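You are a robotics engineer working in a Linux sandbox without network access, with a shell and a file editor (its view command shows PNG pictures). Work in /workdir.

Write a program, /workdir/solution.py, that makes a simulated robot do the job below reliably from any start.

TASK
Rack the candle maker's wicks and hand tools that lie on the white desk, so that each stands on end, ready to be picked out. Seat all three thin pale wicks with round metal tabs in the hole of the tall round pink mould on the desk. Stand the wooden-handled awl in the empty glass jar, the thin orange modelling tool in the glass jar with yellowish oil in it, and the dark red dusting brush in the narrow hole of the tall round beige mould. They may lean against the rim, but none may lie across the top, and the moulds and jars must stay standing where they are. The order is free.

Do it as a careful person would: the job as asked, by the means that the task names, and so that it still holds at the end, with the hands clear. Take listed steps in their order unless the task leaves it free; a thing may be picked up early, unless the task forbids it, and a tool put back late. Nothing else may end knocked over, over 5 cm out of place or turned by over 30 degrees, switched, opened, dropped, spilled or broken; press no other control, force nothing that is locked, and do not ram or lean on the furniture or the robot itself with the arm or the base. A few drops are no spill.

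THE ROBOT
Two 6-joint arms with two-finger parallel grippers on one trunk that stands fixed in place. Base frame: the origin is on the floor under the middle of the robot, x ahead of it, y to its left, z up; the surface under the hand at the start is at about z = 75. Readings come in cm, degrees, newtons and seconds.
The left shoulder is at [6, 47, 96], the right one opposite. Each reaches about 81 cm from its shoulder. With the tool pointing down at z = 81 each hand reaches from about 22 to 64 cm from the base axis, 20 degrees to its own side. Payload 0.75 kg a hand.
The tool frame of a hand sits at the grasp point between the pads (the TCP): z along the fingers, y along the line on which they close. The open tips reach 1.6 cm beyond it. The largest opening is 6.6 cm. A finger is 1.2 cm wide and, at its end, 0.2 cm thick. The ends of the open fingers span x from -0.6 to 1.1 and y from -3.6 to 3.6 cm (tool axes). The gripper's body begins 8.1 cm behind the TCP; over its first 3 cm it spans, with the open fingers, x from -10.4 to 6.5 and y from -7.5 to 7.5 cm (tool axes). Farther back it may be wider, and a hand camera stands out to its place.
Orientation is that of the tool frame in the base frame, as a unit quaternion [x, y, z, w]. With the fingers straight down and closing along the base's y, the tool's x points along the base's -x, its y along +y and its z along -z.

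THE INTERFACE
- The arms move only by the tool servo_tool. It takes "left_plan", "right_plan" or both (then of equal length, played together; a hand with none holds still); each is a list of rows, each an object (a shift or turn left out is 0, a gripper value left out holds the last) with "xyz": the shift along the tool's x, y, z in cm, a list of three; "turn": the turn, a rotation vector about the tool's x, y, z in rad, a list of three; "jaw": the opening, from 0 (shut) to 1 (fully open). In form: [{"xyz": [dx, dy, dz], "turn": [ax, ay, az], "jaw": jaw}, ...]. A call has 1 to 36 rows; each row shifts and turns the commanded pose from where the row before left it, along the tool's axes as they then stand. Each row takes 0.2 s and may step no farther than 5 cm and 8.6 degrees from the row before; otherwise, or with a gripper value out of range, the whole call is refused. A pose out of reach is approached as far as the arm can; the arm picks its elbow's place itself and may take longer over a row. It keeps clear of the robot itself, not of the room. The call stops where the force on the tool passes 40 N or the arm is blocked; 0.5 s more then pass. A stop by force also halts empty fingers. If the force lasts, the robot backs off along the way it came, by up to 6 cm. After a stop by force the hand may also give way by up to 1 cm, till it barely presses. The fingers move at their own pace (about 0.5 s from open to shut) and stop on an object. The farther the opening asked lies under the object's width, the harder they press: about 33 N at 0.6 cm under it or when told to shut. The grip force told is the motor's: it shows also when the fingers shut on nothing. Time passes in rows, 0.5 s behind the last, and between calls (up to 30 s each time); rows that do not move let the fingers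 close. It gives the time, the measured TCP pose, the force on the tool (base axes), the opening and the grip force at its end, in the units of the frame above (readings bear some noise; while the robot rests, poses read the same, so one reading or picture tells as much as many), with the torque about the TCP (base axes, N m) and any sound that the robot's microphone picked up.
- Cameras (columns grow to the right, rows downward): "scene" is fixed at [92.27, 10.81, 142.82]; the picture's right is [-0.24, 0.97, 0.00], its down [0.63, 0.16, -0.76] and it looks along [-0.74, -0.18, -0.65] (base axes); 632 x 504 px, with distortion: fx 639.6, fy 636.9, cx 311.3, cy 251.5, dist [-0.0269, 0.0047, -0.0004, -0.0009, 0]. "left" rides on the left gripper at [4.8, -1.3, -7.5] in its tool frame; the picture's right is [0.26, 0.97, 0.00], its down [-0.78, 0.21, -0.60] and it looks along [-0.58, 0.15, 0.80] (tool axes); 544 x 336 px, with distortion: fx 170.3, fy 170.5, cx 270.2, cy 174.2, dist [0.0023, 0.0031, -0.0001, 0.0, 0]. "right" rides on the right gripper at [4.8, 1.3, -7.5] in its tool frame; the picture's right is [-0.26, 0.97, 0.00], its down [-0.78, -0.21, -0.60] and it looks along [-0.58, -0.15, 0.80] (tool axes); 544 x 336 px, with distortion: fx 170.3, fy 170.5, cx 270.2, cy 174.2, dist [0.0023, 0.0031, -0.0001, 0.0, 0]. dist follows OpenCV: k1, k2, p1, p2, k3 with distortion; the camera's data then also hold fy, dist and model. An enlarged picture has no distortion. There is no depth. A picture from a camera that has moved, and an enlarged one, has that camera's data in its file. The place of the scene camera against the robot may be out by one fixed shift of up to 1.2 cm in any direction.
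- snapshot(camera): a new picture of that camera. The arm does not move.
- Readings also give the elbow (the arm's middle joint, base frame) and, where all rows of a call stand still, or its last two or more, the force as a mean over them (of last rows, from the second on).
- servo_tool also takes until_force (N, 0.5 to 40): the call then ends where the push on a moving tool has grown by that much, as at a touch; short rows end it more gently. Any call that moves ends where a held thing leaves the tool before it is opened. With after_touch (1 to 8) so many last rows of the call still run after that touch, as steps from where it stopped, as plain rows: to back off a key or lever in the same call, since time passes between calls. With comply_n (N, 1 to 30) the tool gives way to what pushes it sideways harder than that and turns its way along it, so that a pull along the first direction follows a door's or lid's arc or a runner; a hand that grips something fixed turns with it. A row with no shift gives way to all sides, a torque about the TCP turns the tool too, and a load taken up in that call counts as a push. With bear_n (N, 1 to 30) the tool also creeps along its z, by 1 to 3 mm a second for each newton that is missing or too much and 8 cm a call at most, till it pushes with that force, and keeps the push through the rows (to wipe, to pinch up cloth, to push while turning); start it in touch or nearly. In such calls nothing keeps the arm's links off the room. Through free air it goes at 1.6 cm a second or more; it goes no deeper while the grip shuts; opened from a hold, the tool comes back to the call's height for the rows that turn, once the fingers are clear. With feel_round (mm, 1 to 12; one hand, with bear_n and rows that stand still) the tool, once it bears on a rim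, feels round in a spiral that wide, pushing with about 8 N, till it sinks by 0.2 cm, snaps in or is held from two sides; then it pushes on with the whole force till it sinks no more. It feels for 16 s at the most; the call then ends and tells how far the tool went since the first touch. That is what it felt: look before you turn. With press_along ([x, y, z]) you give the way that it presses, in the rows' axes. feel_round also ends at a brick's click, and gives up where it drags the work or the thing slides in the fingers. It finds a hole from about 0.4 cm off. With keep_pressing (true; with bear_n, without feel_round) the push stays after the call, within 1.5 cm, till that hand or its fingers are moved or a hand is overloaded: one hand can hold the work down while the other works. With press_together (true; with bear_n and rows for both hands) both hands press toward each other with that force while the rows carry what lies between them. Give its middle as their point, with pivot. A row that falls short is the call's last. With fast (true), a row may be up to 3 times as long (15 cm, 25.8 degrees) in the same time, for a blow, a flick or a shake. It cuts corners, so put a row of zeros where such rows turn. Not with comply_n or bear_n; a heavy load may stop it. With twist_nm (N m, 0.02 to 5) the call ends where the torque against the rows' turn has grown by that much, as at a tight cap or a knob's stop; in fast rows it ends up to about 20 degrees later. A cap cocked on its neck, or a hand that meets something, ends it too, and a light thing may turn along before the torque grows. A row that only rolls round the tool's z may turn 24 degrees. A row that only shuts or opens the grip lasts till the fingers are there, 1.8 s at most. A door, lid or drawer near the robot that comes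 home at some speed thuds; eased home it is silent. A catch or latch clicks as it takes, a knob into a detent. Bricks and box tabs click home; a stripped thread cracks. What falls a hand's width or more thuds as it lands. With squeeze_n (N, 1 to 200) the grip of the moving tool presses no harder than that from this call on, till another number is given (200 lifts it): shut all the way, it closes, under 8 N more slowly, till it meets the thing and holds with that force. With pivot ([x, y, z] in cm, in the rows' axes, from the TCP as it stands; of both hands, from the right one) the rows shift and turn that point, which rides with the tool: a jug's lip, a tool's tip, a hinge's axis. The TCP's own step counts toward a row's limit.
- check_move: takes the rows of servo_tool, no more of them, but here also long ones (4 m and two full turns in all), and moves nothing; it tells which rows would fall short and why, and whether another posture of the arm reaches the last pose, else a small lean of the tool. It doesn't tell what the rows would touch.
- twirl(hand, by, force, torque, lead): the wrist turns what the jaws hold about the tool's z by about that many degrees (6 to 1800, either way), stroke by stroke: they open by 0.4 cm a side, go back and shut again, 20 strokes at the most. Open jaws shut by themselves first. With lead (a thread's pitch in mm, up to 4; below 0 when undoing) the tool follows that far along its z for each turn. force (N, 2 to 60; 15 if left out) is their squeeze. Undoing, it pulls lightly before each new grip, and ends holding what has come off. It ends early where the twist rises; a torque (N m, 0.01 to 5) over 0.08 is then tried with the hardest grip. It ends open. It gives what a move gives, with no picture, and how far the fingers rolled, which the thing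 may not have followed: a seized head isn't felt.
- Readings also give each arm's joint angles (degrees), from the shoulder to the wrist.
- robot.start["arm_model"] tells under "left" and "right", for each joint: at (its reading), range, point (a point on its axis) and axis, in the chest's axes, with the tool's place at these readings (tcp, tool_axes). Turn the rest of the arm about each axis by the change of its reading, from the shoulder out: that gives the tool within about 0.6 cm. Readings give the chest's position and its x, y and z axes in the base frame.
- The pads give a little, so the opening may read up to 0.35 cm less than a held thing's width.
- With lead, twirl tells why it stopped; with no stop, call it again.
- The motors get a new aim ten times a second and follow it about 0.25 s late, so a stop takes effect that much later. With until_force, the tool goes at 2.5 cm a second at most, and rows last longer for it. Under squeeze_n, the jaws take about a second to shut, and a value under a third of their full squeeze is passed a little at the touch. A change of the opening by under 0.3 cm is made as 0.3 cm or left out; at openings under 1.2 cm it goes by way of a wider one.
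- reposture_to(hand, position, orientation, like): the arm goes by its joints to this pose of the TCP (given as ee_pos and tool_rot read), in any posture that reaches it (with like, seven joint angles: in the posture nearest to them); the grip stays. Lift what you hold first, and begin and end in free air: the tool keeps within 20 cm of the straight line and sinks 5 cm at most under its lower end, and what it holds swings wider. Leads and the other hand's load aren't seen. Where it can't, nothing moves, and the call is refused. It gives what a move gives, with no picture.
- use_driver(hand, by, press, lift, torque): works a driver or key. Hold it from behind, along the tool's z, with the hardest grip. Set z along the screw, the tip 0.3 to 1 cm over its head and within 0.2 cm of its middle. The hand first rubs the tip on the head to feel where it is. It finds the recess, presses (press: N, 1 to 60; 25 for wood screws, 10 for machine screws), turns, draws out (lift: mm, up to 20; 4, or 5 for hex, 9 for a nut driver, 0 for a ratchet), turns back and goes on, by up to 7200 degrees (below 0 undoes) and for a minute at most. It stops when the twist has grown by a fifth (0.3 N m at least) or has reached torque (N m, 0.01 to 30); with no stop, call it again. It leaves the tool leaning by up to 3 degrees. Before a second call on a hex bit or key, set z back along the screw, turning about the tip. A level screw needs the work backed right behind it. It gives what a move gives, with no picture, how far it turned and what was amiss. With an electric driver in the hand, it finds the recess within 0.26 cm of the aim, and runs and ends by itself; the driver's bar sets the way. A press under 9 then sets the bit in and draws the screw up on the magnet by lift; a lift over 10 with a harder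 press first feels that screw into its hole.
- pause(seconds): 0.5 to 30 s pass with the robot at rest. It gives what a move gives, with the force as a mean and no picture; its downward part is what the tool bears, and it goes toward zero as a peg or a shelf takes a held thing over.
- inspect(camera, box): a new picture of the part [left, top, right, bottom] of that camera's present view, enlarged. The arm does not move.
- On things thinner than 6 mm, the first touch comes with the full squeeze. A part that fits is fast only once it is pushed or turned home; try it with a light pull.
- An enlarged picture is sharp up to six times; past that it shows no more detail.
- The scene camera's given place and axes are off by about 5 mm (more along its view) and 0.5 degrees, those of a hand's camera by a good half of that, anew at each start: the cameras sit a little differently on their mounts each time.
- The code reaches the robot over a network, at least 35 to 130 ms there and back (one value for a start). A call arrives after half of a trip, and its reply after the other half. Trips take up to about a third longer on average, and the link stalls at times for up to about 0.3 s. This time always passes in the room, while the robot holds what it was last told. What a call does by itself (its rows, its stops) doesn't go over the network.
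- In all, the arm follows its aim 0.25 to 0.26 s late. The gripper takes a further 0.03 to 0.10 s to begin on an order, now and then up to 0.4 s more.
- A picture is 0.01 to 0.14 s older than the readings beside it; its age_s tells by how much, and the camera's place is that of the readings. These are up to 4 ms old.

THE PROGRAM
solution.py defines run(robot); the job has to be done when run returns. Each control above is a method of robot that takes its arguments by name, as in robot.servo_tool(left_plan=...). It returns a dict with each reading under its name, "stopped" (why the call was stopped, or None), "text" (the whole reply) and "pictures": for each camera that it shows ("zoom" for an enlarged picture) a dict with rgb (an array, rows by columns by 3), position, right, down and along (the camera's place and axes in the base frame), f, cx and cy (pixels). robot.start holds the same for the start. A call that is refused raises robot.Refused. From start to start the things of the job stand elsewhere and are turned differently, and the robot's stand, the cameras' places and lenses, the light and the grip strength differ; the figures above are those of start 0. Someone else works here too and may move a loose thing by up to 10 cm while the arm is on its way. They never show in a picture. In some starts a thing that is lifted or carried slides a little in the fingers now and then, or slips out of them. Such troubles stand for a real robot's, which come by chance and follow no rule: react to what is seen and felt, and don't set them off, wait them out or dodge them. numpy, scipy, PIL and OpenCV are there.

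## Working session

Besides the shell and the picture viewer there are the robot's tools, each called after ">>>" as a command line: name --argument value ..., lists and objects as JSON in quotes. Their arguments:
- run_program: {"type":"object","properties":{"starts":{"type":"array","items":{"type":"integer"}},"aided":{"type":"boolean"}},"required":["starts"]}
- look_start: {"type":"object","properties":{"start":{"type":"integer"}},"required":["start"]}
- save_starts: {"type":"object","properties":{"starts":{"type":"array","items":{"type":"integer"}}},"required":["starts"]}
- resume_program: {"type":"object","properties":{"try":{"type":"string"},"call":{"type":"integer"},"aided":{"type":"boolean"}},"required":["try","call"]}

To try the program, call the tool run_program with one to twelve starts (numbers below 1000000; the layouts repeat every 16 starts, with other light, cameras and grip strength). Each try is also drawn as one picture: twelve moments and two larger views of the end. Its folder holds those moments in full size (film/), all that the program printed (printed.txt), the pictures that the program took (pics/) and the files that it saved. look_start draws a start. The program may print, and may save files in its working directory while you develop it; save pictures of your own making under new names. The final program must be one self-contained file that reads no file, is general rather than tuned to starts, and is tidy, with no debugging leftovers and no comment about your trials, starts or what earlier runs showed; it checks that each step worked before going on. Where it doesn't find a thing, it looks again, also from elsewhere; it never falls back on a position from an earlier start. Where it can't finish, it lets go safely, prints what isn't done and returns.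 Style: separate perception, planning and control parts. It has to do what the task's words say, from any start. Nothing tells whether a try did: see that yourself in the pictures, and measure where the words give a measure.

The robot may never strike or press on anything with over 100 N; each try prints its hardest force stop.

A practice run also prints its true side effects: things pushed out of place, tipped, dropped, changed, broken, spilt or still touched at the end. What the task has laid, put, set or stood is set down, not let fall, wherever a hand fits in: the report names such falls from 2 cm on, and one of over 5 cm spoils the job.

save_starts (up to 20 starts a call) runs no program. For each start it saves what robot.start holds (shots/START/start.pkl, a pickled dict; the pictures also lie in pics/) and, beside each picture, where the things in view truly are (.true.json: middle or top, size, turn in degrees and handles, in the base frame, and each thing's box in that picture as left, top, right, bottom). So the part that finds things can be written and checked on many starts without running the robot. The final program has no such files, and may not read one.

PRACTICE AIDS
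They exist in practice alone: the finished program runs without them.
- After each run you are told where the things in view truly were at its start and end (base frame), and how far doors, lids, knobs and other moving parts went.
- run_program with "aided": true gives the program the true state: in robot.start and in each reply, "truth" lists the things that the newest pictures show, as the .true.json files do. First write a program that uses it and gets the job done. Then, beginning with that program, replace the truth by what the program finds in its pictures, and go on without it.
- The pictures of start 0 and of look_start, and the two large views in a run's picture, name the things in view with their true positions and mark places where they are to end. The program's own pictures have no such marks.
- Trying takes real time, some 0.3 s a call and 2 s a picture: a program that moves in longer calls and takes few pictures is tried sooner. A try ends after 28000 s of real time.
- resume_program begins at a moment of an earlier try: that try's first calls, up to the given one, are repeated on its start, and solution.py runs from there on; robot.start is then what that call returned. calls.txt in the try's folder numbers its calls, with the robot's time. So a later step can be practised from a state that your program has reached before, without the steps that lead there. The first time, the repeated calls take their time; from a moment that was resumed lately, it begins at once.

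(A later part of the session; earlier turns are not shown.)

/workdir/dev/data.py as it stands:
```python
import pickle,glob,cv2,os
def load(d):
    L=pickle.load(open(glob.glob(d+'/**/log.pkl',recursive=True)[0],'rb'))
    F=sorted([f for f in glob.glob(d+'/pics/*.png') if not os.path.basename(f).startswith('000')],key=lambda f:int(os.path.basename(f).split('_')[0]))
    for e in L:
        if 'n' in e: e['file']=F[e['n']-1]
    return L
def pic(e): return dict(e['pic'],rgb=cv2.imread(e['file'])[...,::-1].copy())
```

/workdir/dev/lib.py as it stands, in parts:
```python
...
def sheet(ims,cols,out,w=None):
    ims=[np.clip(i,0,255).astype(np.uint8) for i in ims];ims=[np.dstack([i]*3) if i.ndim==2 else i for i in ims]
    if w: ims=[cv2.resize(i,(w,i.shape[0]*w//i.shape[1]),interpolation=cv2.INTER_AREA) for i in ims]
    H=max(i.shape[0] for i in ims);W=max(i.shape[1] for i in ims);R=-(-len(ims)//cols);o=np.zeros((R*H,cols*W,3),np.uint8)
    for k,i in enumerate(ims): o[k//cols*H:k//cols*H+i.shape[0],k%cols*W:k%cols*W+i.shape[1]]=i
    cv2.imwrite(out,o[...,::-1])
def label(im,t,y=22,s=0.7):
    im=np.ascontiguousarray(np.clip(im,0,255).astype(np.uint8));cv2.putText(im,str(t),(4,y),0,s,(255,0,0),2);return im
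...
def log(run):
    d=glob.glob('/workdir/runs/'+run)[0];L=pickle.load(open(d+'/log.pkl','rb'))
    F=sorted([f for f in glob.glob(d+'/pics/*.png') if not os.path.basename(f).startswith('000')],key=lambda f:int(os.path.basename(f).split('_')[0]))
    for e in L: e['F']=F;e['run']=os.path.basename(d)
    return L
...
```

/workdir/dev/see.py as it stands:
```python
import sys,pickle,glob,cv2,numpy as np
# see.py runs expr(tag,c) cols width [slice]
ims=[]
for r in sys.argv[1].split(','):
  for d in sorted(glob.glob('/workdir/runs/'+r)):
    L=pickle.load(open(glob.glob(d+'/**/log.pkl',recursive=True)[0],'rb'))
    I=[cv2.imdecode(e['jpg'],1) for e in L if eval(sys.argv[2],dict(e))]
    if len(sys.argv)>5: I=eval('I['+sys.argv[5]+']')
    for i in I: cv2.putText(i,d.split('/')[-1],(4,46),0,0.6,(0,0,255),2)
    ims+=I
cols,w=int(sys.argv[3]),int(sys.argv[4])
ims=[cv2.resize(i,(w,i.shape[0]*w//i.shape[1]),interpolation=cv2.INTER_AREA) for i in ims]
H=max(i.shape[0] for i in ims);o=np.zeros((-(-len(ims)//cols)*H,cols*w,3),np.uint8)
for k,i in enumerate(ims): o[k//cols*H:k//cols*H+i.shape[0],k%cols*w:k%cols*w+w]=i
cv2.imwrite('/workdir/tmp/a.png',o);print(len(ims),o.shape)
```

```bash
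cd /workdir && grep -l TIGHT runs/029_*/out.txt; cut -c1-170 runs/029_start114/out.txt | grep -v "^ *[0-9]* c[0-9]*     nb" | head -210; ls runs/029_start114
```

```text
runs/029_start101/out.txt
runs/029_start102/out.txt
runs/029_start112/out.txt
runs/029_start114/out.txt
runs/029_start119/out.txt
runs/029_start124/out.txt
   4 c15 survey scene p 1.00 [52.1 22.9] b 0.95 [ 44.6 -18.2] j 0.97 [53.9  9.8] e 0.98 [43.5  0.9] | b 1.10 [ 36. -30.] a 1.10 [34.  4.] m 1.06 [44. -6.] w 0.88 [37. 14.
   4 c15 RACK wick [36.86 13.81 75.32] 0.7 left [7.8 1.  5.  0. ] [-43.  34.  82.  -4.  67. -41.]
  10 c20   close 0.80 [ 0.67 -1.76] 1.5
  12 c23   close 0.80 [ 0.04 -0.05] -0.2
  16 c31   close 0.63 [-0.26 -0.06] -0.3
  23 c38   feel True [-0.04  0.02  0.06]
  24 c39   jaws 1.55 -> 0.07
  26 c40   seating 0.1 [ -52.   43.   93.   95.   83. -136.] [ 0.    0.65 -3.9 ] away [-0.82 -0.47  0.33]
  30 c45     held 1.06 [ 0.57  0.19 -0.22] pin s 0.85 0.2 r0
  35 c52     held 1.00 [-0.33  0.08 -0.54] pin r 0.96 2.0 r-0
  35 c52   measured rough [0.35 0.61 2.82] doubt 0.33 mis 0.1 tilt 0.5 
  43 c60     tab 0.96 [-0.13 -0.07 -0.  ] pin s 0.97 0.0 r-0
  43 c64     tab 0.94 [0.05 0.05 0.11] pin r 0.90 1.7 r-0
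  43 c64   measured fine [0.   0.46 0.86] doubt 0.26 mis 0.0 tilt 2.3 
  52 c74   feel False [-0.01 -0.01 -0.12]
  54 c75   jaws 0.07 -> 0.78
  60 c83   standing 1/1 views 2 0.93 [0.2 0.2 1.1] t2
  65 c96 survey scene p 1.01 [52.5 20.9] b 0.95 [ 45.1 -20.2] j 0.97 [54.4  7.8] e 0.98 [44.1 -1.2] | b 1.10 [ 37. -32.] a 1.10 [34.  2.] m 1.06 [44. -8.] w 0.87 [27. 20.
  65 c96 RACK wick [26.95 19.83 75.32] 6.3 left [7.8 1.  0.  0. ] [-56.   9. 124.   0.  47. 123.]
  77 c101   close 0.94 [-0.29 -0.31] 0.7
  81 c107   close 0.69 [-0.09 -0.02] -0.7
  86 c113   feel True [-0.04 -0.01  0.06]
  87 c114   jaws 1.52 -> 0.07
  89 c115   seating 4.8 [-14.  33. 122.  48. -75. -19.] [-0.56 -0.33 -3.9 ] away [-0.47  0.82  0.33]
  95 c120     held 1.10 [ 0.09 -0.09 -0.17] pin s 0.98 0.1 r0
 101 c127     held 0.57 [ 0.05 -0.15  0.19] pin r 1.02 1.7 r-2
 101 c127   measured rough [-2.78 -0.76  3.41] doubt 0.19 mis 0.0 tilt 0.5 
 108 c134     tab 0.96 [-0.06  0.04  0.05] pin s 0.97 0.1 r0
 108 c138     tab 0.91 [-0.01  0.01 -0.  ] pin r 1.01 2.1 r-2
 108 c138   measured fine [-0.63 -0.25  0.87] doubt 0.13 mis 0.0 tilt 0.2 
 117 c148   feel False [-0.   -0.08 -0.02]
 120 c149   jaws 0.11 -> 0.81
 126 c157   standing 2/2 views 2 0.83 [-0.5 -0.3  1.1] t2 0.71 [0.  0.7 1.1] t5
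 133 c170 survey scene p 0.98 [52.  20.8] b 0.94 [ 44.7 -20.2] j 0.97 [54.   7.8] e 0.98 [43.6 -1.1] | b 1.10 [ 36. -32.] a 1.10 [34.  2.] m 1.06 [44. -8.] w 0.85 [26. 28
 133 c170 RACK wick [26.47 27.89 75.32] 6.2 left [7.8 1.  0.  0. ] [-47.  -1. 138.   0.  43. 132.]
 144 c175   close 0.65 [ 0.31 -0.32] 1.0
 149 c181   close 0.63 [ 0.86 -0.02] -0.7
 154 c187   feel True [-0.14  0.22  0.02]
 155 c188   jaws 1.55 -> 0.07
 157 c189   seating 4.3 [-30.  33. 121.   0. -66.  -0.] [ 0.56 -0.33 -3.9 ] away [-0.82  0.47  0.33]
 163 c193     held 1.07 [ 0.13 -0.02 -0.06] pin s 0.90 0.1 r-0
 169 c200     held 0.43 [ 0.15  0.17 -0.55] pin r 1.00 1.7 r-1
 169 c200     held 0.46 [-0.37 -0.37 -2.57] pin r 1.00 1.7 r-1
 177 c207     held 0.63 [0.   0.12 0.1 ] pin r 0.99 1.9 r-1
 177 c207   measured rough [ 2.01 -1.26  3.24] doubt 0.18 mis 0.1 tilt 1.3 
 182 c211     tab 0.96 [-0.03  0.05  0.05] pin s 0.93 0.1 r-0
 182 c215     tab 0.81 [-0.03 -0.05 -0.14] pin r 0.98 1.8 r-1
 182 c215   measured fine [ 0.63 -0.25  0.71] doubt 0.13 mis 0.1 tilt 0.7 
 192 c227   feel True [ 0.13 -0.16  0.37]
 194 c228   jaws 0.11 -> 0.81
 200 c236   standing 2/3 views 2 0.75 [-1.4  0.5  0.5] t29 0.78 [-0.9 -1.1  0.4] t31
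 210 c243   standing 2/3 views 3 0.81 [-1.4  0.4  0.4] t30 0.74 [-1.  -1.2  0.3] t33
 227 c251   standing 2/3 views 4 0.63 [-1.5  0.5  0.4] t30 0.59 [-1.  -1.2  0.3] t33
 245 c259   standing 2/3 views 5 0.70 [-1.5  0.5  0.4] t30 0.62 [-1.1 -1.2  0.3] t34
 260 c272 survey scene p 0.93 [52.7 20.4] b 0.95 [ 45.2 -20.6] j 0.96 [54.5  7.4] e 0.97 [44.1 -1.6] | a 1.10 [34.  1.] b 1.10 [ 37. -33.] m 1.06 [44. -8.]
 267 c284 survey left p 0.93 [52.7 20.4] b 0.95 [ 45.2 -20.6] j 0.96 [54.5  7.4] e 0.97 [44.1 -1.6] | a 1.10 [34.  1.] b 1.10 [ 37. -33.] m 1.06 [44. -8.]
 272 c298 survey left p 0.93 [52.7 20.4] b 0.95 [ 45.2 -20.6] j 0.96 [54.5  7.4] e 0.97 [44.1 -1.6] | a 1.10 [34.  1.] b 1.10 [ 37. -33.] m 1.06 [44. -8.]
 278 c313 survey left p 0.93 [52.7 20.4] b 0.95 [ 45.2 -20.6] j 0.96 [54.5  7.4] e 0.97 [44.1 -1.6] | a 1.10 [34.  1.] b 1.10 [ 37. -33.] m 1.06 [44. -8.]
 283 c327 survey left p 0.93 [52.7 20.4] b 0.95 [ 45.2 -20.6] j 0.96 [54.5  7.4] e 0.97 [44.1 -1.6] | a 1.10 [34.  1.] b 1.10 [ 37. -33.] m 1.06 [44. -8.] w 0.48 [66. 27.
 292 c343 survey right p 0.93 [52.7 20.4] b 0.95 [ 45.2 -20.6] j 0.96 [54.5  7.4] e 0.97 [44.1 -1.6] | a 1.10 [34.  1.] b 1.10 [ 37. -33.] m 1.06 [44. -8.] w 0.48 [66. 27
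 298 c358 survey right p 0.93 [52.7 20.4] b 0.95 [ 45.2 -20.6] j 0.96 [54.5  7.4] e 0.97 [44.1 -1.6] | a 1.10 [34.  1.] b 1.10 [ 37. -33.] m 1.06 [44. -8.] w 0.48 [66. 27
 304 c373 survey right p 0.93 [52.7 20.4] b 0.95 [ 45.2 -20.6] j 0.96 [54.5  7.4] e 0.97 [44.1 -1.6] | a 1.10 [34.  1.] b 1.10 [ 37. -33.] m 1.06 [44. -8.] w 0.48 [66. 27
 309 c387 survey right p 0.93 [52.7 20.4] b 0.95 [ 45.2 -20.6] j 0.96 [54.5  7.4] e 0.97 [44.1 -1.6] | a 1.10 [34.  1.] b 1.10 [ 37. -33.] m 1.07 [45. -9.] w 0.55 [64. 20
 315 c389 RACK modelling tool [45.27 -8.62 75.45] 2.3 right [11. -1. 32. -5.] [ 56.  32.  93. -40.  41.  89.]
 319 c394   close 0.86 [-0.01 -0.85] -1.0
 324 c402   close 0.95 [1.08 0.27] 0.3
 328 c407   feel True [-0.05 -0.1   0.15]
 330 c408   jaws 2.44 -> 0.78
 331 c409   seating 0.6 [43. 40. 70. 68. 30. 67.] [ 1.6 -0.  -6.1] away [-0.26 -0.91  0.33]
 335 c414     held 0.91 [-0.27 -1.43 -0.87] pin s 0.84 0.1 r-0
 341 c421     held 0.75 [ 0.44 -0.55  0.94] pin l 0.80 1.0 r1
 341 c421   measured rough [ 0.16 -2.4   3.75] doubt 0.38 mis 0.2 tilt 25.7 
 348 c428     held 0.84 [-0.52  0.08 -0.5 ] pin s 0.84 0.0 r-0
 348 c432     held 0.78 [-0.27 -0.15 -0.06] pin l 0.81 0.6 r-0
 348 c432   measured fine [-0.34 -0.04  0.48] doubt 0.36 mis 0.1 tilt 26.0 
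 362 c449   feel False [-0.02 -0.15  0.06]
 363 c450   jaws 0.78 -> 2.41
 369 c458   standing 1/1 views 2 0.91 [-2.5 -0.4  0.7] t38
 374 c471 survey scene p 0.93 [52.  21.3] b 0.94 [ 44.5 -19.7] j 0.88 [53.8  8.2] e 0.95 [43.2 -1.2] | b 1.10 [ 36. -32.] a 1.10 [34.  2.]
 381 c483 survey left p 0.93 [52.  21.3] b 0.94 [ 44.5 -19.7] j 0.88 [53.8  8.2] e 0.95 [43.2 -1.2] | b 1.10 [ 36. -32.] a 1.10 [34.  2.]
 386 c498 survey left p 0.93 [52.  21.3] b 0.94 [ 44.5 -19.7] j 0.88 [53.8  8.2] e 0.95 [43.2 -1.2] | b 1.10 [ 36. -32.] a 1.10 [34.  2.]
 392 c513 survey left p 0.93 [52.  21.3] b 0.94 [ 44.5 -19.7] j 0.88 [53.8  8.2] e 0.95 [43.2 -1.2] | b 1.10 [ 36. -32.] a 1.10 [34.  2.]
 398 c527 survey left p 0.93 [52.  21.3] b 0.94 [ 44.5 -19.7] j 0.88 [53.8  8.2] e 0.95 [43.2 -1.2] | b 1.10 [ 36. -32.] a 1.10 [34.  2.] w 0.56 [62. 29.]
 407 c543 survey right p 0.93 [52.  21.3] b 0.94 [ 44.5 -19.7] j 0.88 [53.8  8.2] e 0.95 [43.2 -1.2] | b 1.10 [ 36. -32.] a 1.10 [34.  2.] w 0.56 [62. 29.]
 413 c557 survey right p 0.93 [52.  21.3] b 0.94 [ 44.5 -19.7] j 0.88 [53.8  8.2] e 0.95 [43.2 -1.2] | b 1.10 [ 36. -32.] a 1.10 [34.  2.] w 0.56 [62. 29.]
 418 c572 survey right p 0.93 [52.  21.3] b 0.94 [ 44.5 -19.7] j 0.88 [53.8  8.2] e 0.95 [43.2 -1.2] | b 1.10 [ 36. -32.] a 1.10 [34.  2.] w 0.56 [62. 29.]
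 424 c586 survey right p 0.93 [52.  21.3] b 0.94 [ 44.5 -19.7] j 0.88 [53.8  8.2] e 0.95 [43.2 -1.2] | b 1.10 [ 36. -32.] a 1.10 [34.  2.] w 0.57 [62. 20.]
 429 c588 RACK awl [33.61  2.01 75.76] 1.1 right [10.6  1.  10.   0. ] [ 56.  47.  58.  10.  72. 100.]
 433 c593   close 1.05 [ 0.7  -1.94] 3.3
 434 c596   close 1.00 [-0.16  0.12] 0.0
 439 c603   close 0.93 [0.07 0.08] -0.7
 445 c610   feel True [ 0.06  0.07 -0.12]
 446 c611   jaws 3.18 -> 1.41
 448 c612   seating 0.2 [  64.   38.   75.  109.  -51. -104.] [-0.8  -1.39 -6.1 ] away [-0.94 -0.13  0.33]
 454 c618     held 0.96 [-0.5  -2.37 -0.67] pin s 0.95 0.1 r-0
 462 c625     held 0.66 [-0.05  0.54 -0.66] pin l 0.72 0.8 r-3
 462 c625   measured rough [-0.41 -2.48  2.88] doubt 0.56 mis 0.2 tilt 26.1 
 467 c630     held 0.96 [ 0.01 -0.22  0.1 ] pin s 0.89 0.1 r0
 467 c634     held 0.44 [0.53 1.29 1.69] pin l 0.70 1.8 r-0
 467 c634     held 0.43 [0.66 1.18 1.59] pin l 0.70 1.8 r-0
 479 c642     held 0.94 [-0.3   0.34 -0.44] pin l 0.73 0.7 r-1
 479 c642   measured fine [-0.29  0.19  0.43] doubt 0.60 mis 0.0 tilt 26.8 
 496 c662   feel False [ 0.02 -0.01 -0.07]
 497 c663   jaws 1.41 -> 3.18
 503 c671   standing 1/1 views 2 0.91 [ 1.4  0.7 -0.5] t36
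 508 c684 survey scene p 0.93 [53.1 21.7] b 0.95 [ 45.6 -19.3] j 0.88 [54.9  8.7] e 0.87 [44.3 -0.9] | b 1.10 [ 37. -31.]
 515 c696 survey left p 0.93 [53.1 21.7] b 0.95 [ 45.6 -19.3] j 0.88 [54.9  8.7] e 0.87 [44.3 -0.9] | b 1.10 [ 37. -31.]
 521 c711 survey left p 0.93 [53.1 21.7] b 0.95 [ 45.6 -19.3] j 0.88 [54.9  8.7] e 0.87 [44.3 -0.9] | b 1.10 [ 37. -31.]
 527 c726 survey left p 0.93 [53.1 21.7] b 0.95 [ 45.6 -19.3] j 0.88 [54.9  8.7] e 0.87 [44.3 -0.9] | b 1.10 [ 37. -31.]
 532 c740 survey left p 0.93 [53.1 21.7] b 0.95 [ 45.6 -19.3] j 0.88 [54.9  8.7] e 0.87 [44.3 -0.9] | b 1.10 [ 37. -31.] w 0.50 [66. 29.]
 541 c756 survey right p 0.93 [53.1 21.7] b 0.95 [ 45.6 -19.3] j 0.88 [54.9  8.7] e 0.87 [44.3 -0.9] | b 1.10 [ 37. -31.] w 0.50 [66. 29.]
 547 c771 survey right p 0.93 [53.1 21.7] b 0.95 [ 45.6 -19.3] j 0.88 [54.9  8.7] e 0.87 [44.3 -0.9] | b 1.10 [ 37. -31.] w 0.50 [66. 29.]
 552 c786 survey right p 0.93 [53.1 21.7] b 0.95 [ 45.6 -19.3] j 0.88 [54.9  8.7] e 0.87 [44.3 -0.9] | b 1.10 [ 37. -31.] w 0.50 [66. 29.]
 558 c800 survey right p 0.93 [53.1 21.7] b 0.95 [ 45.6 -19.3] j 0.88 [54.9  8.7] e 0.87 [44.3 -0.9] | b 1.10 [ 37. -31.] w 0.75 [55. 31.]
 563 c802 RACK brush [ 37.32 -31.38  75.53] 1.1 right [ 8.6 -1.  18.   0. ] [ 14.   5. 132.  26.  35. -75.]
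 568 c807   close 0.83 [-0.45 -0.84] 3.3
 573 c814   close 0.99 [0.3  0.74] 0.0
 578 c820   feel True [-0.11  0.04  0.11]
 579 c821   jaws 2.59 -> 0.89
 581 c822   seating 0.6 [  54.   18.  130. -123.   53.  -43.] [ 0.1  -0.17 -2.6 ] away [-0.93 -0.17  0.33]
 586 c827     held 0.96 [-0.4  -0.13 -0.24] pin s 0.93 0.1 r-0
 592 c834     held 0.94 [-0.66 -0.12 -1.61] pin l 0.98 0.2 r-0
 592 c834   measured rough [-0.89  0.43  2.08] doubt 0.17 mis 0.4 tilt 11.0 
 600 c843     held 0.94 [-0.28  0.23 -0.22] pin s 0.91 0.0 r0
 600 c847     held 0.89 [ 0.05 -0.58 -0.08] pin l 0.97 0.7 r-3
 600 c847   measured fine [-0.16 -0.07  0.37] doubt 0.17 mis 0.3 tilt 14.0 
 611 c860   feel False [-0.18 -0.38 -0.3 ]
 612 c861   jaws 0.89 -> 2.59
 621 c869   standing 1/1 views 2 0.90 [-3.5  0.2  3.9] t37
 626 c882 survey scene p 0.93 [53.3 21.1] b 0.87 [ 45.9 -20. ] j 0.88 [55.2  8. ] e 0.87 [44.6 -1.5] |
 633 c894 survey left p 0.93 [53.3 21.1] b 0.87 [ 45.9 -20. ] j 0.88 [55.2  8. ] e 0.87 [44.6 -1.5] |
 638 c909 survey left p 0.93 [53.3 21.1] b 0.87 [ 45.9 -20. ] j 0.88 [55.2  8. ] e 0.87 [44.6 -1.5] |
 644 c924 survey left p 0.93 [53.3 21.1] b 0.87 [ 45.9 -20. ] j 0.88 [55.2  8. ] e 0.87 [44.6 -1.5] |
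 649 c938 survey left p 0.93 [53.3 21.1] b 0.87 [ 45.9 -20. ] j 0.88 [55.2  8. ] e 0.87 [44.6 -1.5] | w 0.57 [65. 31.]
 658 c954 survey right p 0.93 [53.3 21.1] b 0.87 [ 45.9 -20. ] j 0.88 [55.2  8. ] e 0.87 [44.6 -1.5] | w 0.57 [65. 31.]
 663 c969 survey right p 0.93 [53.3 21.1] b 0.87 [ 45.9 -20. ] j 0.88 [55.2  8. ] e 0.87 [44.6 -1.5] | w 0.57 [65. 31.]
 669 c984 survey right p 0.93 [53.3 21.1] b 0.87 [ 45.9 -20. ] j 0.88 [55.2  8. ] e 0.87 [44.6 -1.5] | w 0.57 [65. 31.]
 675 c998 survey right p 0.93 [53.3 21.1] b 0.87 [ 45.9 -20. ] j 0.88 [55.2  8. ] e 0.87 [44.6 -1.5] | w 0.78 [56. 30.]
 680 c1000 RACK wick [55.64 30.43 75.32] 28.1 left [  7.   1.   0. -16.] [-16.  31.  90.   1.  43. -92.]
 680 c1000   TIGHT left 8.4 0.2 0.2 apart 46.3 held 9.0
 684 c1005   close 0.09 [-0.21 -0.88] -4.0
Trying again: the wick is not where it was seen
 684 c1005   TIGHT left 0.2 0.2 8.4 apart 46.3 held 9.0
 687 c1018 survey scene p 0.93 [53.3 21.1] b 0.87 [ 45.8 -20. ] j 0.88 [55.2  8. ] e 0.88 [44.6 -1.5] |
 694 c1030 survey left p 0.93 [53.3 21.1] b 0.87 [ 45.8 -20. ] j 0.88 [55.2  8. ] e 0.88 [44.6 -1.5] |
 699 c1045 survey left p 0.93 [53.3 21.1] b 0.87 [ 45.8 -20. ] j 0.88 [55.2  8. ] e 0.88 [44.6 -1.5] |
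 705 c1060 survey left p 0.93 [53.3 21.1] b 0.87 [ 45.8 -20. ] j 0.88 [55.2  8. ] e 0.88 [44.6 -1.5] |
 710 c1075 survey left p 0.93 [53.3 21.1] b 0.87 [ 45.8 -20. ] j 0.88 [55.2  8. ] e 0.88 [44.6 -1.5] | w 0.50 [65. 31.]
 719 c1091 survey right p 0.93 [53.3 21.1] b 0.87 [ 45.8 -20. ] j 0.88 [55.2  8. ] e 0.88 [44.6 -1.5] | w 0.50 [65. 31.]
 725 c1106 survey right p 0.93 [53.3 21.1] b 0.87 [ 45.8 -20. ] j 0.88 [55.2  8. ] e 0.88 [44.6 -1.5] | w 0.50 [65. 31.]
 731 c1121 survey right p 0.93 [53.3 21.1] b 0.87 [ 45.8 -20. ] j 0.88 [55.2  8. ] e 0.88 [44.6 -1.5] | w 0.50 [65. 31.]
 736 c1135 survey right p 0.93 [53.3 21.1] b 0.87 [ 45.8 -20. ] j 0.88 [55.2  8. ] e 0.88 [44.6 -1.5] | w 0.50 [65. 31.]
 742 c1148 survey scene p 0.93 [53.3 21.1] b 0.87 [ 45.9 -20. ] j 0.88 [55.2  8. ] e 0.87 [44.5 -1.5] |
 748 c1156   standing 2/2 views 2 0.86 [-1.6  0.6  0.3] t33 0.80 [-1.1 -1.2  0.3] t33
 758 c1166   standing 1/1 views 2 0.56 [-2.5 -0.1  0.6] t38
 767 c1176   standing 1/1 views 2 1.10 [ 1.5  0.6 -0.5] t36
 775 c1186   standing 1/1 views 2 0.96 [-3.6  0.2  3.7] t38
 780 c1199 survey scene p 0.93 [53.3 21.1] b 0.87 [ 45.8 -20. ] j 0.88 [55.2  8. ] e 0.87 [44.5 -1.4] |
 788 c1211 survey left p 0.93 [53.3 21.1] b 0.87 [ 45.8 -20. ] j 0.88 [55.2  8. ] e 0.87 [44.5 -1.4] |
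 794 c1226 survey left p 0.93 [53.3 21.1] b 0.87 [ 45.8 -20. ] j 0.88 [55.2  8. ] e 0.87 [44.5 -1.4] |
 801 c1241 survey left p 0.93 [53.3 21.1] b 0.87 [ 45.8 -20. ] j 0.88 [55.2  8. ] e 0.87 [44.5 -1.4] |
 806 c1255 survey left p 0.93 [53.3 21.1] b 0.87 [ 45.8 -20. ] j 0.88 [55.2  8. ] e 0.87 [44.5 -1.4] | w 0.58 [65. 31.]
 816 c1271 survey right p 0.93 [53.3 21.1] b 0.87 [ 45.8 -20. ] j 0.88 [55.2  8. ] e 0.87 [44.5 -1.4] | w 0.58 [65. 31.]
 822 c1286 survey right p 0.93 [53.3 21.1] b 0.87 [ 45.8 -20. ] j 0.88 [55.2  8. ] e 0.87 [44.5 -1.4] | w 0.58 [65. 31.]
 828 c1301 survey right p 0.93 [53.3 21.1] b 0.87 [ 45.8 -20. ] j 0.88 [55.2  8. ] e 0.87 [44.5 -1.4] | w 0.58 [65. 31.]
 834 c1315 survey right p 0.93 [53.3 21.1] b 0.87 [ 45.8 -20. ] j 0.88 [55.2  8. ] e 0.87 [44.5 -1.4] | w 0.58 [65. 31.]
Not done: 1 wick not seen standing in the pink mould.
 840 c1317 end; cpu 198
calls.txt
film
film.png
log.pkl
out.txt
pics
printed.txt
solution.py
```

```bash
cd /workdir && python dev/see.py 029_start114 "tag=='stand' and (230<c<265 or 1150<c<1160)" 4 400
```

```text
16 (1272, 1600, 3)
```

View /workdir/tmp/a.png

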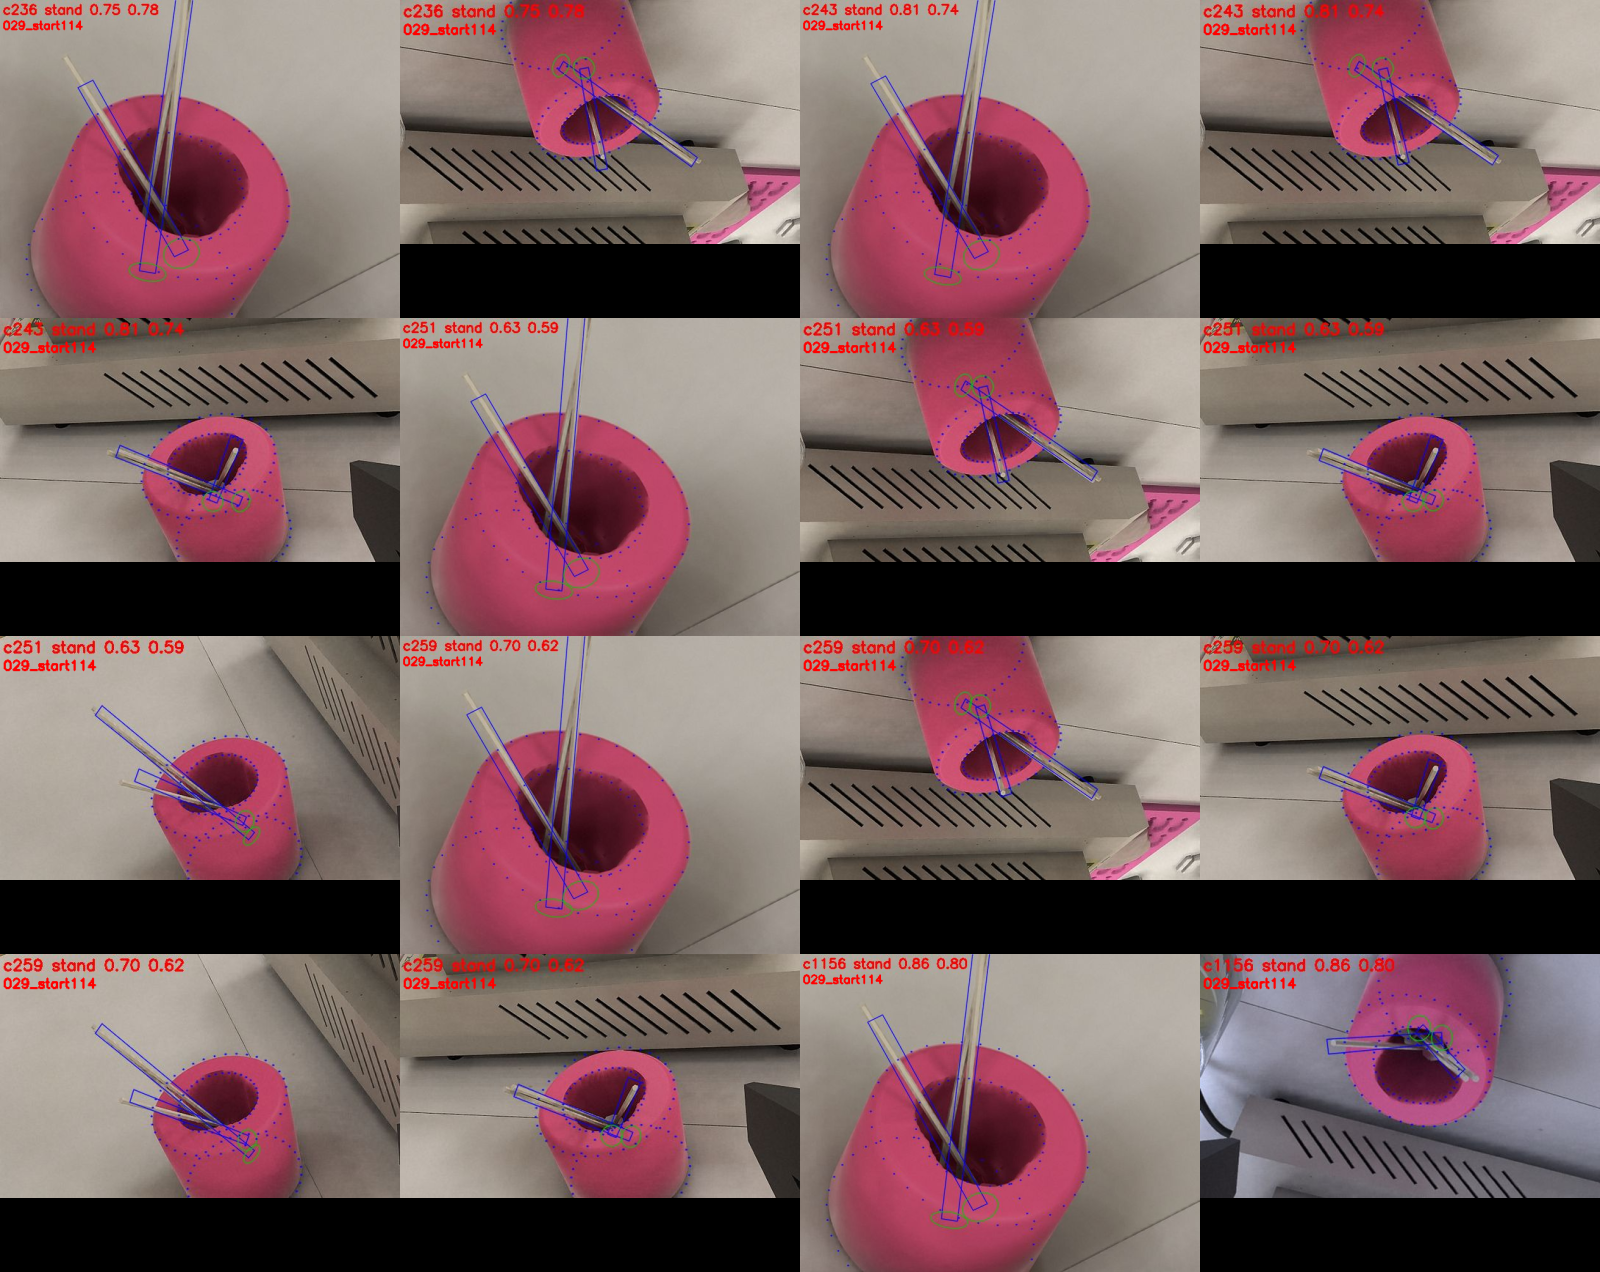

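View /workdir/runs/029_start114/film.png

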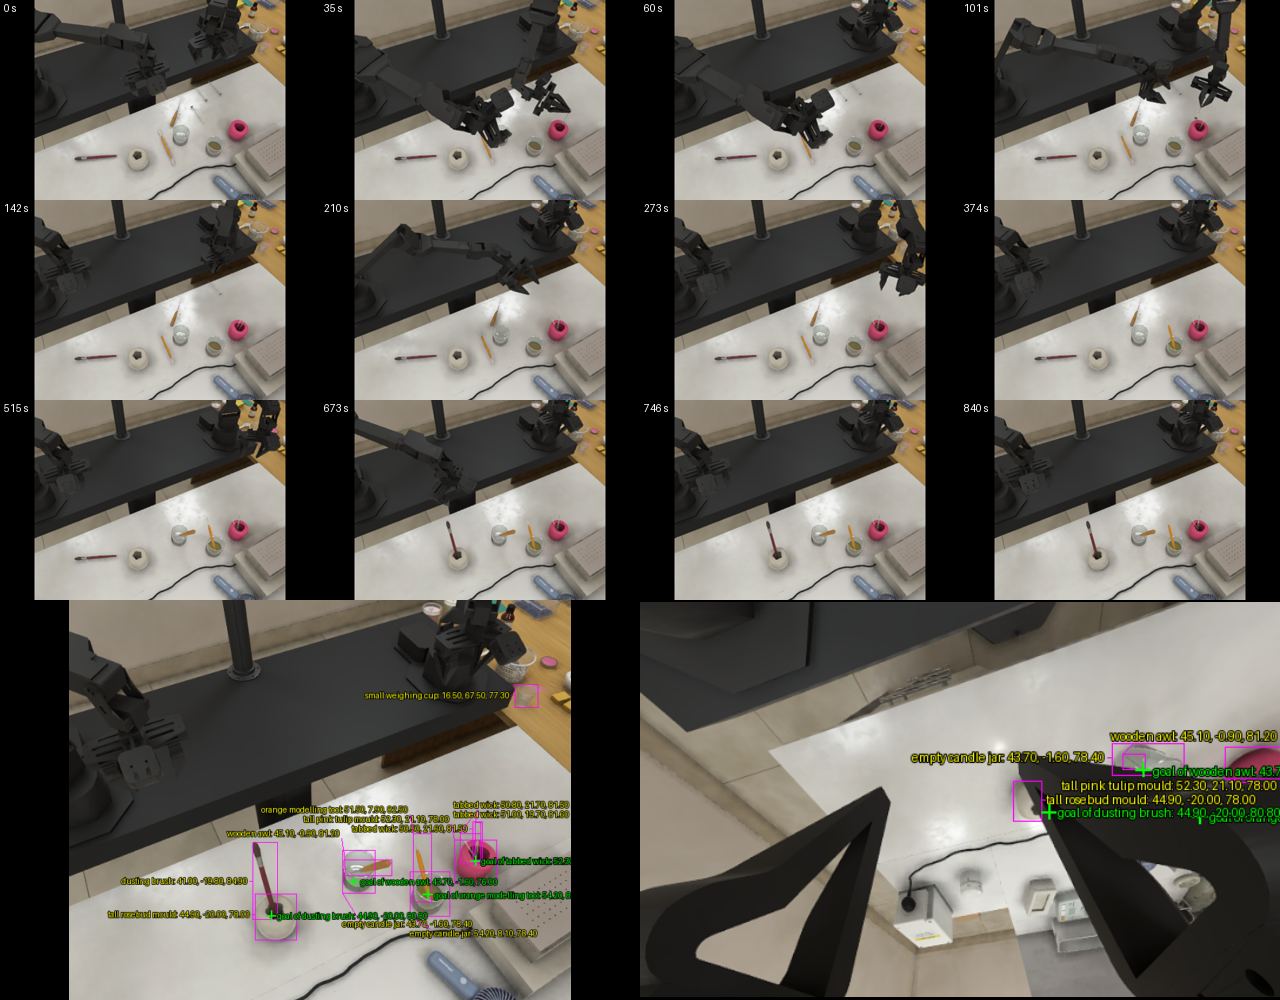

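```bash
cd /workdir && sed -n 388,462p runs/029_start114/calls.txt | cut -c1-200; cat dev/lib.py; ls runs/029_start114/pics | wc -l; ls runs/029_start114/pics | sed -n 1,12p
```

```text
388 311.9 s check_move
389 314.6 s servo_tool
390 315.1 s check_move
391 317.8 s servo_tool
392 318.6 s servo_tool
393 318.6 s snapshot
394 318.8 s inspect
395 319.6 s servo_tool
396 319.9 s inspect
397 320.1 s inspect
398 321.7 s servo_tool
399 322.9 s servo_tool
400 323.9 s servo_tool
401 323.9 s snapshot
402 324.0 s inspect
403 325.2 s servo_tool
404 326.0 s servo_tool
405 326.8 s servo_tool
406 327.6 s servo_tool
407 328.4 s servo_tool
408 329.6 s servo_tool
409 331.4 s servo_tool
410 331.6 s check_move
411 335.2 s servo_tool
412 335.3 s inspect
413 335.5 s inspect
414 335.7 s inspect
415 337.5 s servo_tool
416 337.6 s check_move
417 341.0 s servo_tool
418 341.1 s snapshot
419 341.2 s inspect
420 341.5 s snapshot
421 341.6 s inspect
422 343.2 s servo_tool
423 344.0 s servo_tool
424 344.9 s servo_tool
425 345.7 s servo_tool
426 346.6 s servo_tool
427 347.6 s servo_tool
428 347.7 s inspect
429 348.0 s snapshot
430 348.1 s inspect
431 348.4 s snapshot
432 348.5 s inspect
433 349.4 s servo_tool
434 350.2 s servo_tool
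435 351.0 s servo_tool
436 351.8 s servo_tool
437 352.6 s servo_tool
438 353.3 s servo_tool
439 354.1 s servo_tool
440 354.9 s servo_tool
441 355.7 s servo_tool
442 356.5 s servo_tool
443 357.3 s servo_tool
444 358.2 s servo_tool
445 358.9 s servo_tool
446 359.7 s servo_tool
447 360.5 s servo_tool
448 361.3 s servo_tool
449 362.1 s servo_tool
450 363.3 s servo_tool
451 365.3 s servo_tool
452 365.4 s check_move
453 369.2 s servo_tool
454 369.3 s inspect
455 369.5 s snapshot
456 369.6 s inspect
457 369.9 s snapshot
458 370.0 s inspect
459 370.9 s check_move
460 374.2 s servo_tool
461 374.4 s inspect
462 374.4 s inspect
import sys,time,glob;sys.path.insert(0,'/workdir/dev')
from data import *
exec(compile(''.join(open('/workdir/'+f).read() for f in ['src/1_head.py','dev/truth.py','src/2_perception.py','src/3_planning.py','src/4_control.py']),'all','exec'))
def sheet(ims,cols,out,w=None):
    ims=[np.clip(i,0,255).astype(np.uint8) for i in ims];ims=[np.dstack([i]*3) if i.ndim==2 else i for i in ims]
    if w: ims=[cv2.resize(i,(w,i.shape[0]*w//i.shape[1]),interpolation=cv2.INTER_AREA) for i in ims]
    H=max(i.shape[0] for i in ims);W=max(i.shape[1] for i in ims);R=-(-len(ims)//cols);o=np.zeros((R*H,cols*W,3),np.uint8)
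    for k,i in enumerate(ims): o[k//cols*H:k//cols*H+i.shape[0],k%cols*W:k%cols*W+i.shape[1]]=i
    cv2.imwrite(out,o[...,::-1])
def label(im,t,y=22,s=0.7):
    im=np.ascontiguousarray(np.clip(im,0,255).astype(np.uint8));cv2.putText(im,str(t),(4,y),0,s,(255,0,0),2);return im
def wide_tint(d,cam):
    import json
    f='%s/pics/000_%s'%(d,cam)
    p=json.load(open(f+'.json'));p=p.get('camera',p) if isinstance(p.get('camera'),dict) else p
    return View.of(dict(p,rgb=cv2.imread(f+'.png')[...,::-1])).tint
def centre(r): return r.at(r.kind.length/2)
def draw_rod(im,v,r,c=(0,0,255)):
    s=np.linspace(0,r.kind.length,40);side=unit(np.cross(r.axis,r.foot-v.place));R=r.kind.radius(s)[:,None]+(0.15 if r.kind.tab else 0)
    P=v.project(np.r_[r.at(s)+R*side,(r.at(s)-R*side)[::-1]]);cv2.polylines(im,[np.int32(P*16)],True,c,1,cv2.LINE_AA,4)
    P=v.project(arc(r.foot[None],side[None],np.cross(side,r.axis)[None],r.kind.tab or .1,np.arange(0,360,20))[0]);cv2.polylines(im,[np.int32(P*16)],True,(0,200,0),1,cv2.LINE_AA,4)
def draw_holder(im,v,h,c=(0,0,255)):
    for r,z in((h.kind.hole,0),(h.kind.radius,0),(h.kind.radius,h.kind.height)):
        P=v.project(h.mouth-z*UP+r*heading(np.arange(0,360,10)*DEG))
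        for p in P: cv2.circle(im,tuple(np.int32(p*16)),12,c,-1,cv2.LINE_AA,4)
KINDS={k.name:k for k in ROD_KINDS+HOLDER_KINDS}
def thing(x): return x if not isinstance(x,(list,tuple)) else Rod(KINDS[x[1]],x[2],x[3]) if len(x) and isinstance(x[0],str) and x[0]=='rod' else Holder(KINDS[x[1]],x[2]) if len(x) and isinstance(x[0],str) else [thing(y) for y in x]
def log(run):
    d=glob.glob('/workdir/runs/'+run)[0];L=pickle.load(open(d+'/log.pkl','rb'))
    F=sorted([f for f in glob.glob(d+'/pics/*.png') if not os.path.basename(f).startswith('000')],key=lambda f:int(os.path.basename(f).split('_')[0]))
    for e in L: e['F']=F;e['run']=os.path.basename(d)
    return L
def view_of(e):
    import json
    if isinstance(e['n'],tuple):
        T=[]
        for f in e['F'][e['n'][0]-1:e['n'][1]]:
            if 'zoom' not in f: continue
            p=json.load(open(f[:-4]+'.json'));p=p['camera'] if isinstance(p.get('camera'),dict) else p
            T.append(View.of(dict(p,rgb=cv2.imread(f)[...,::-1]),e['tint']).but(place=e['place']))
        return plan_view(T,DESK_SPOTS.min(0)[:2]-6,DESK_SPOTS.max(0)[:2]+6)
    return View(cv2.imread(e['F'][e['n']-1])[...,::-1].astype(np.float32),e['place'],e['matrix'],e['tint'])
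1660
000_left.json
000_left.png
000_right.json
000_right.png
000_scene.json
000_scene.png
005_zoom.json
005_zoom.png
006_zoom.json
006_zoom.png
007_zoom.json
007_zoom.png
```

```bash
cd /workdir && python - <<'E'
exec(open('dev/lib.py').read())
import os
L=log('029_start114')
ims=[]
for e in L:
    if 389<e['c']<460 and e['tag'] in('close','pin'):
        n=e['n']
        for k in ((n-2,n-1) if e['tag']=='close' else (n-2,)):
            f=e['F'][k]
            if 'zoom' in f and e['tag']!='close': continue
            ims.append(label(cv2.resize(cv2.imread(f)[...,::-1],(640,400)),'%d %s'%(e['c'],os.path.basename(f))))
sheet(ims,3,'tmp/a.png')
E
```

```text
(no output)
```

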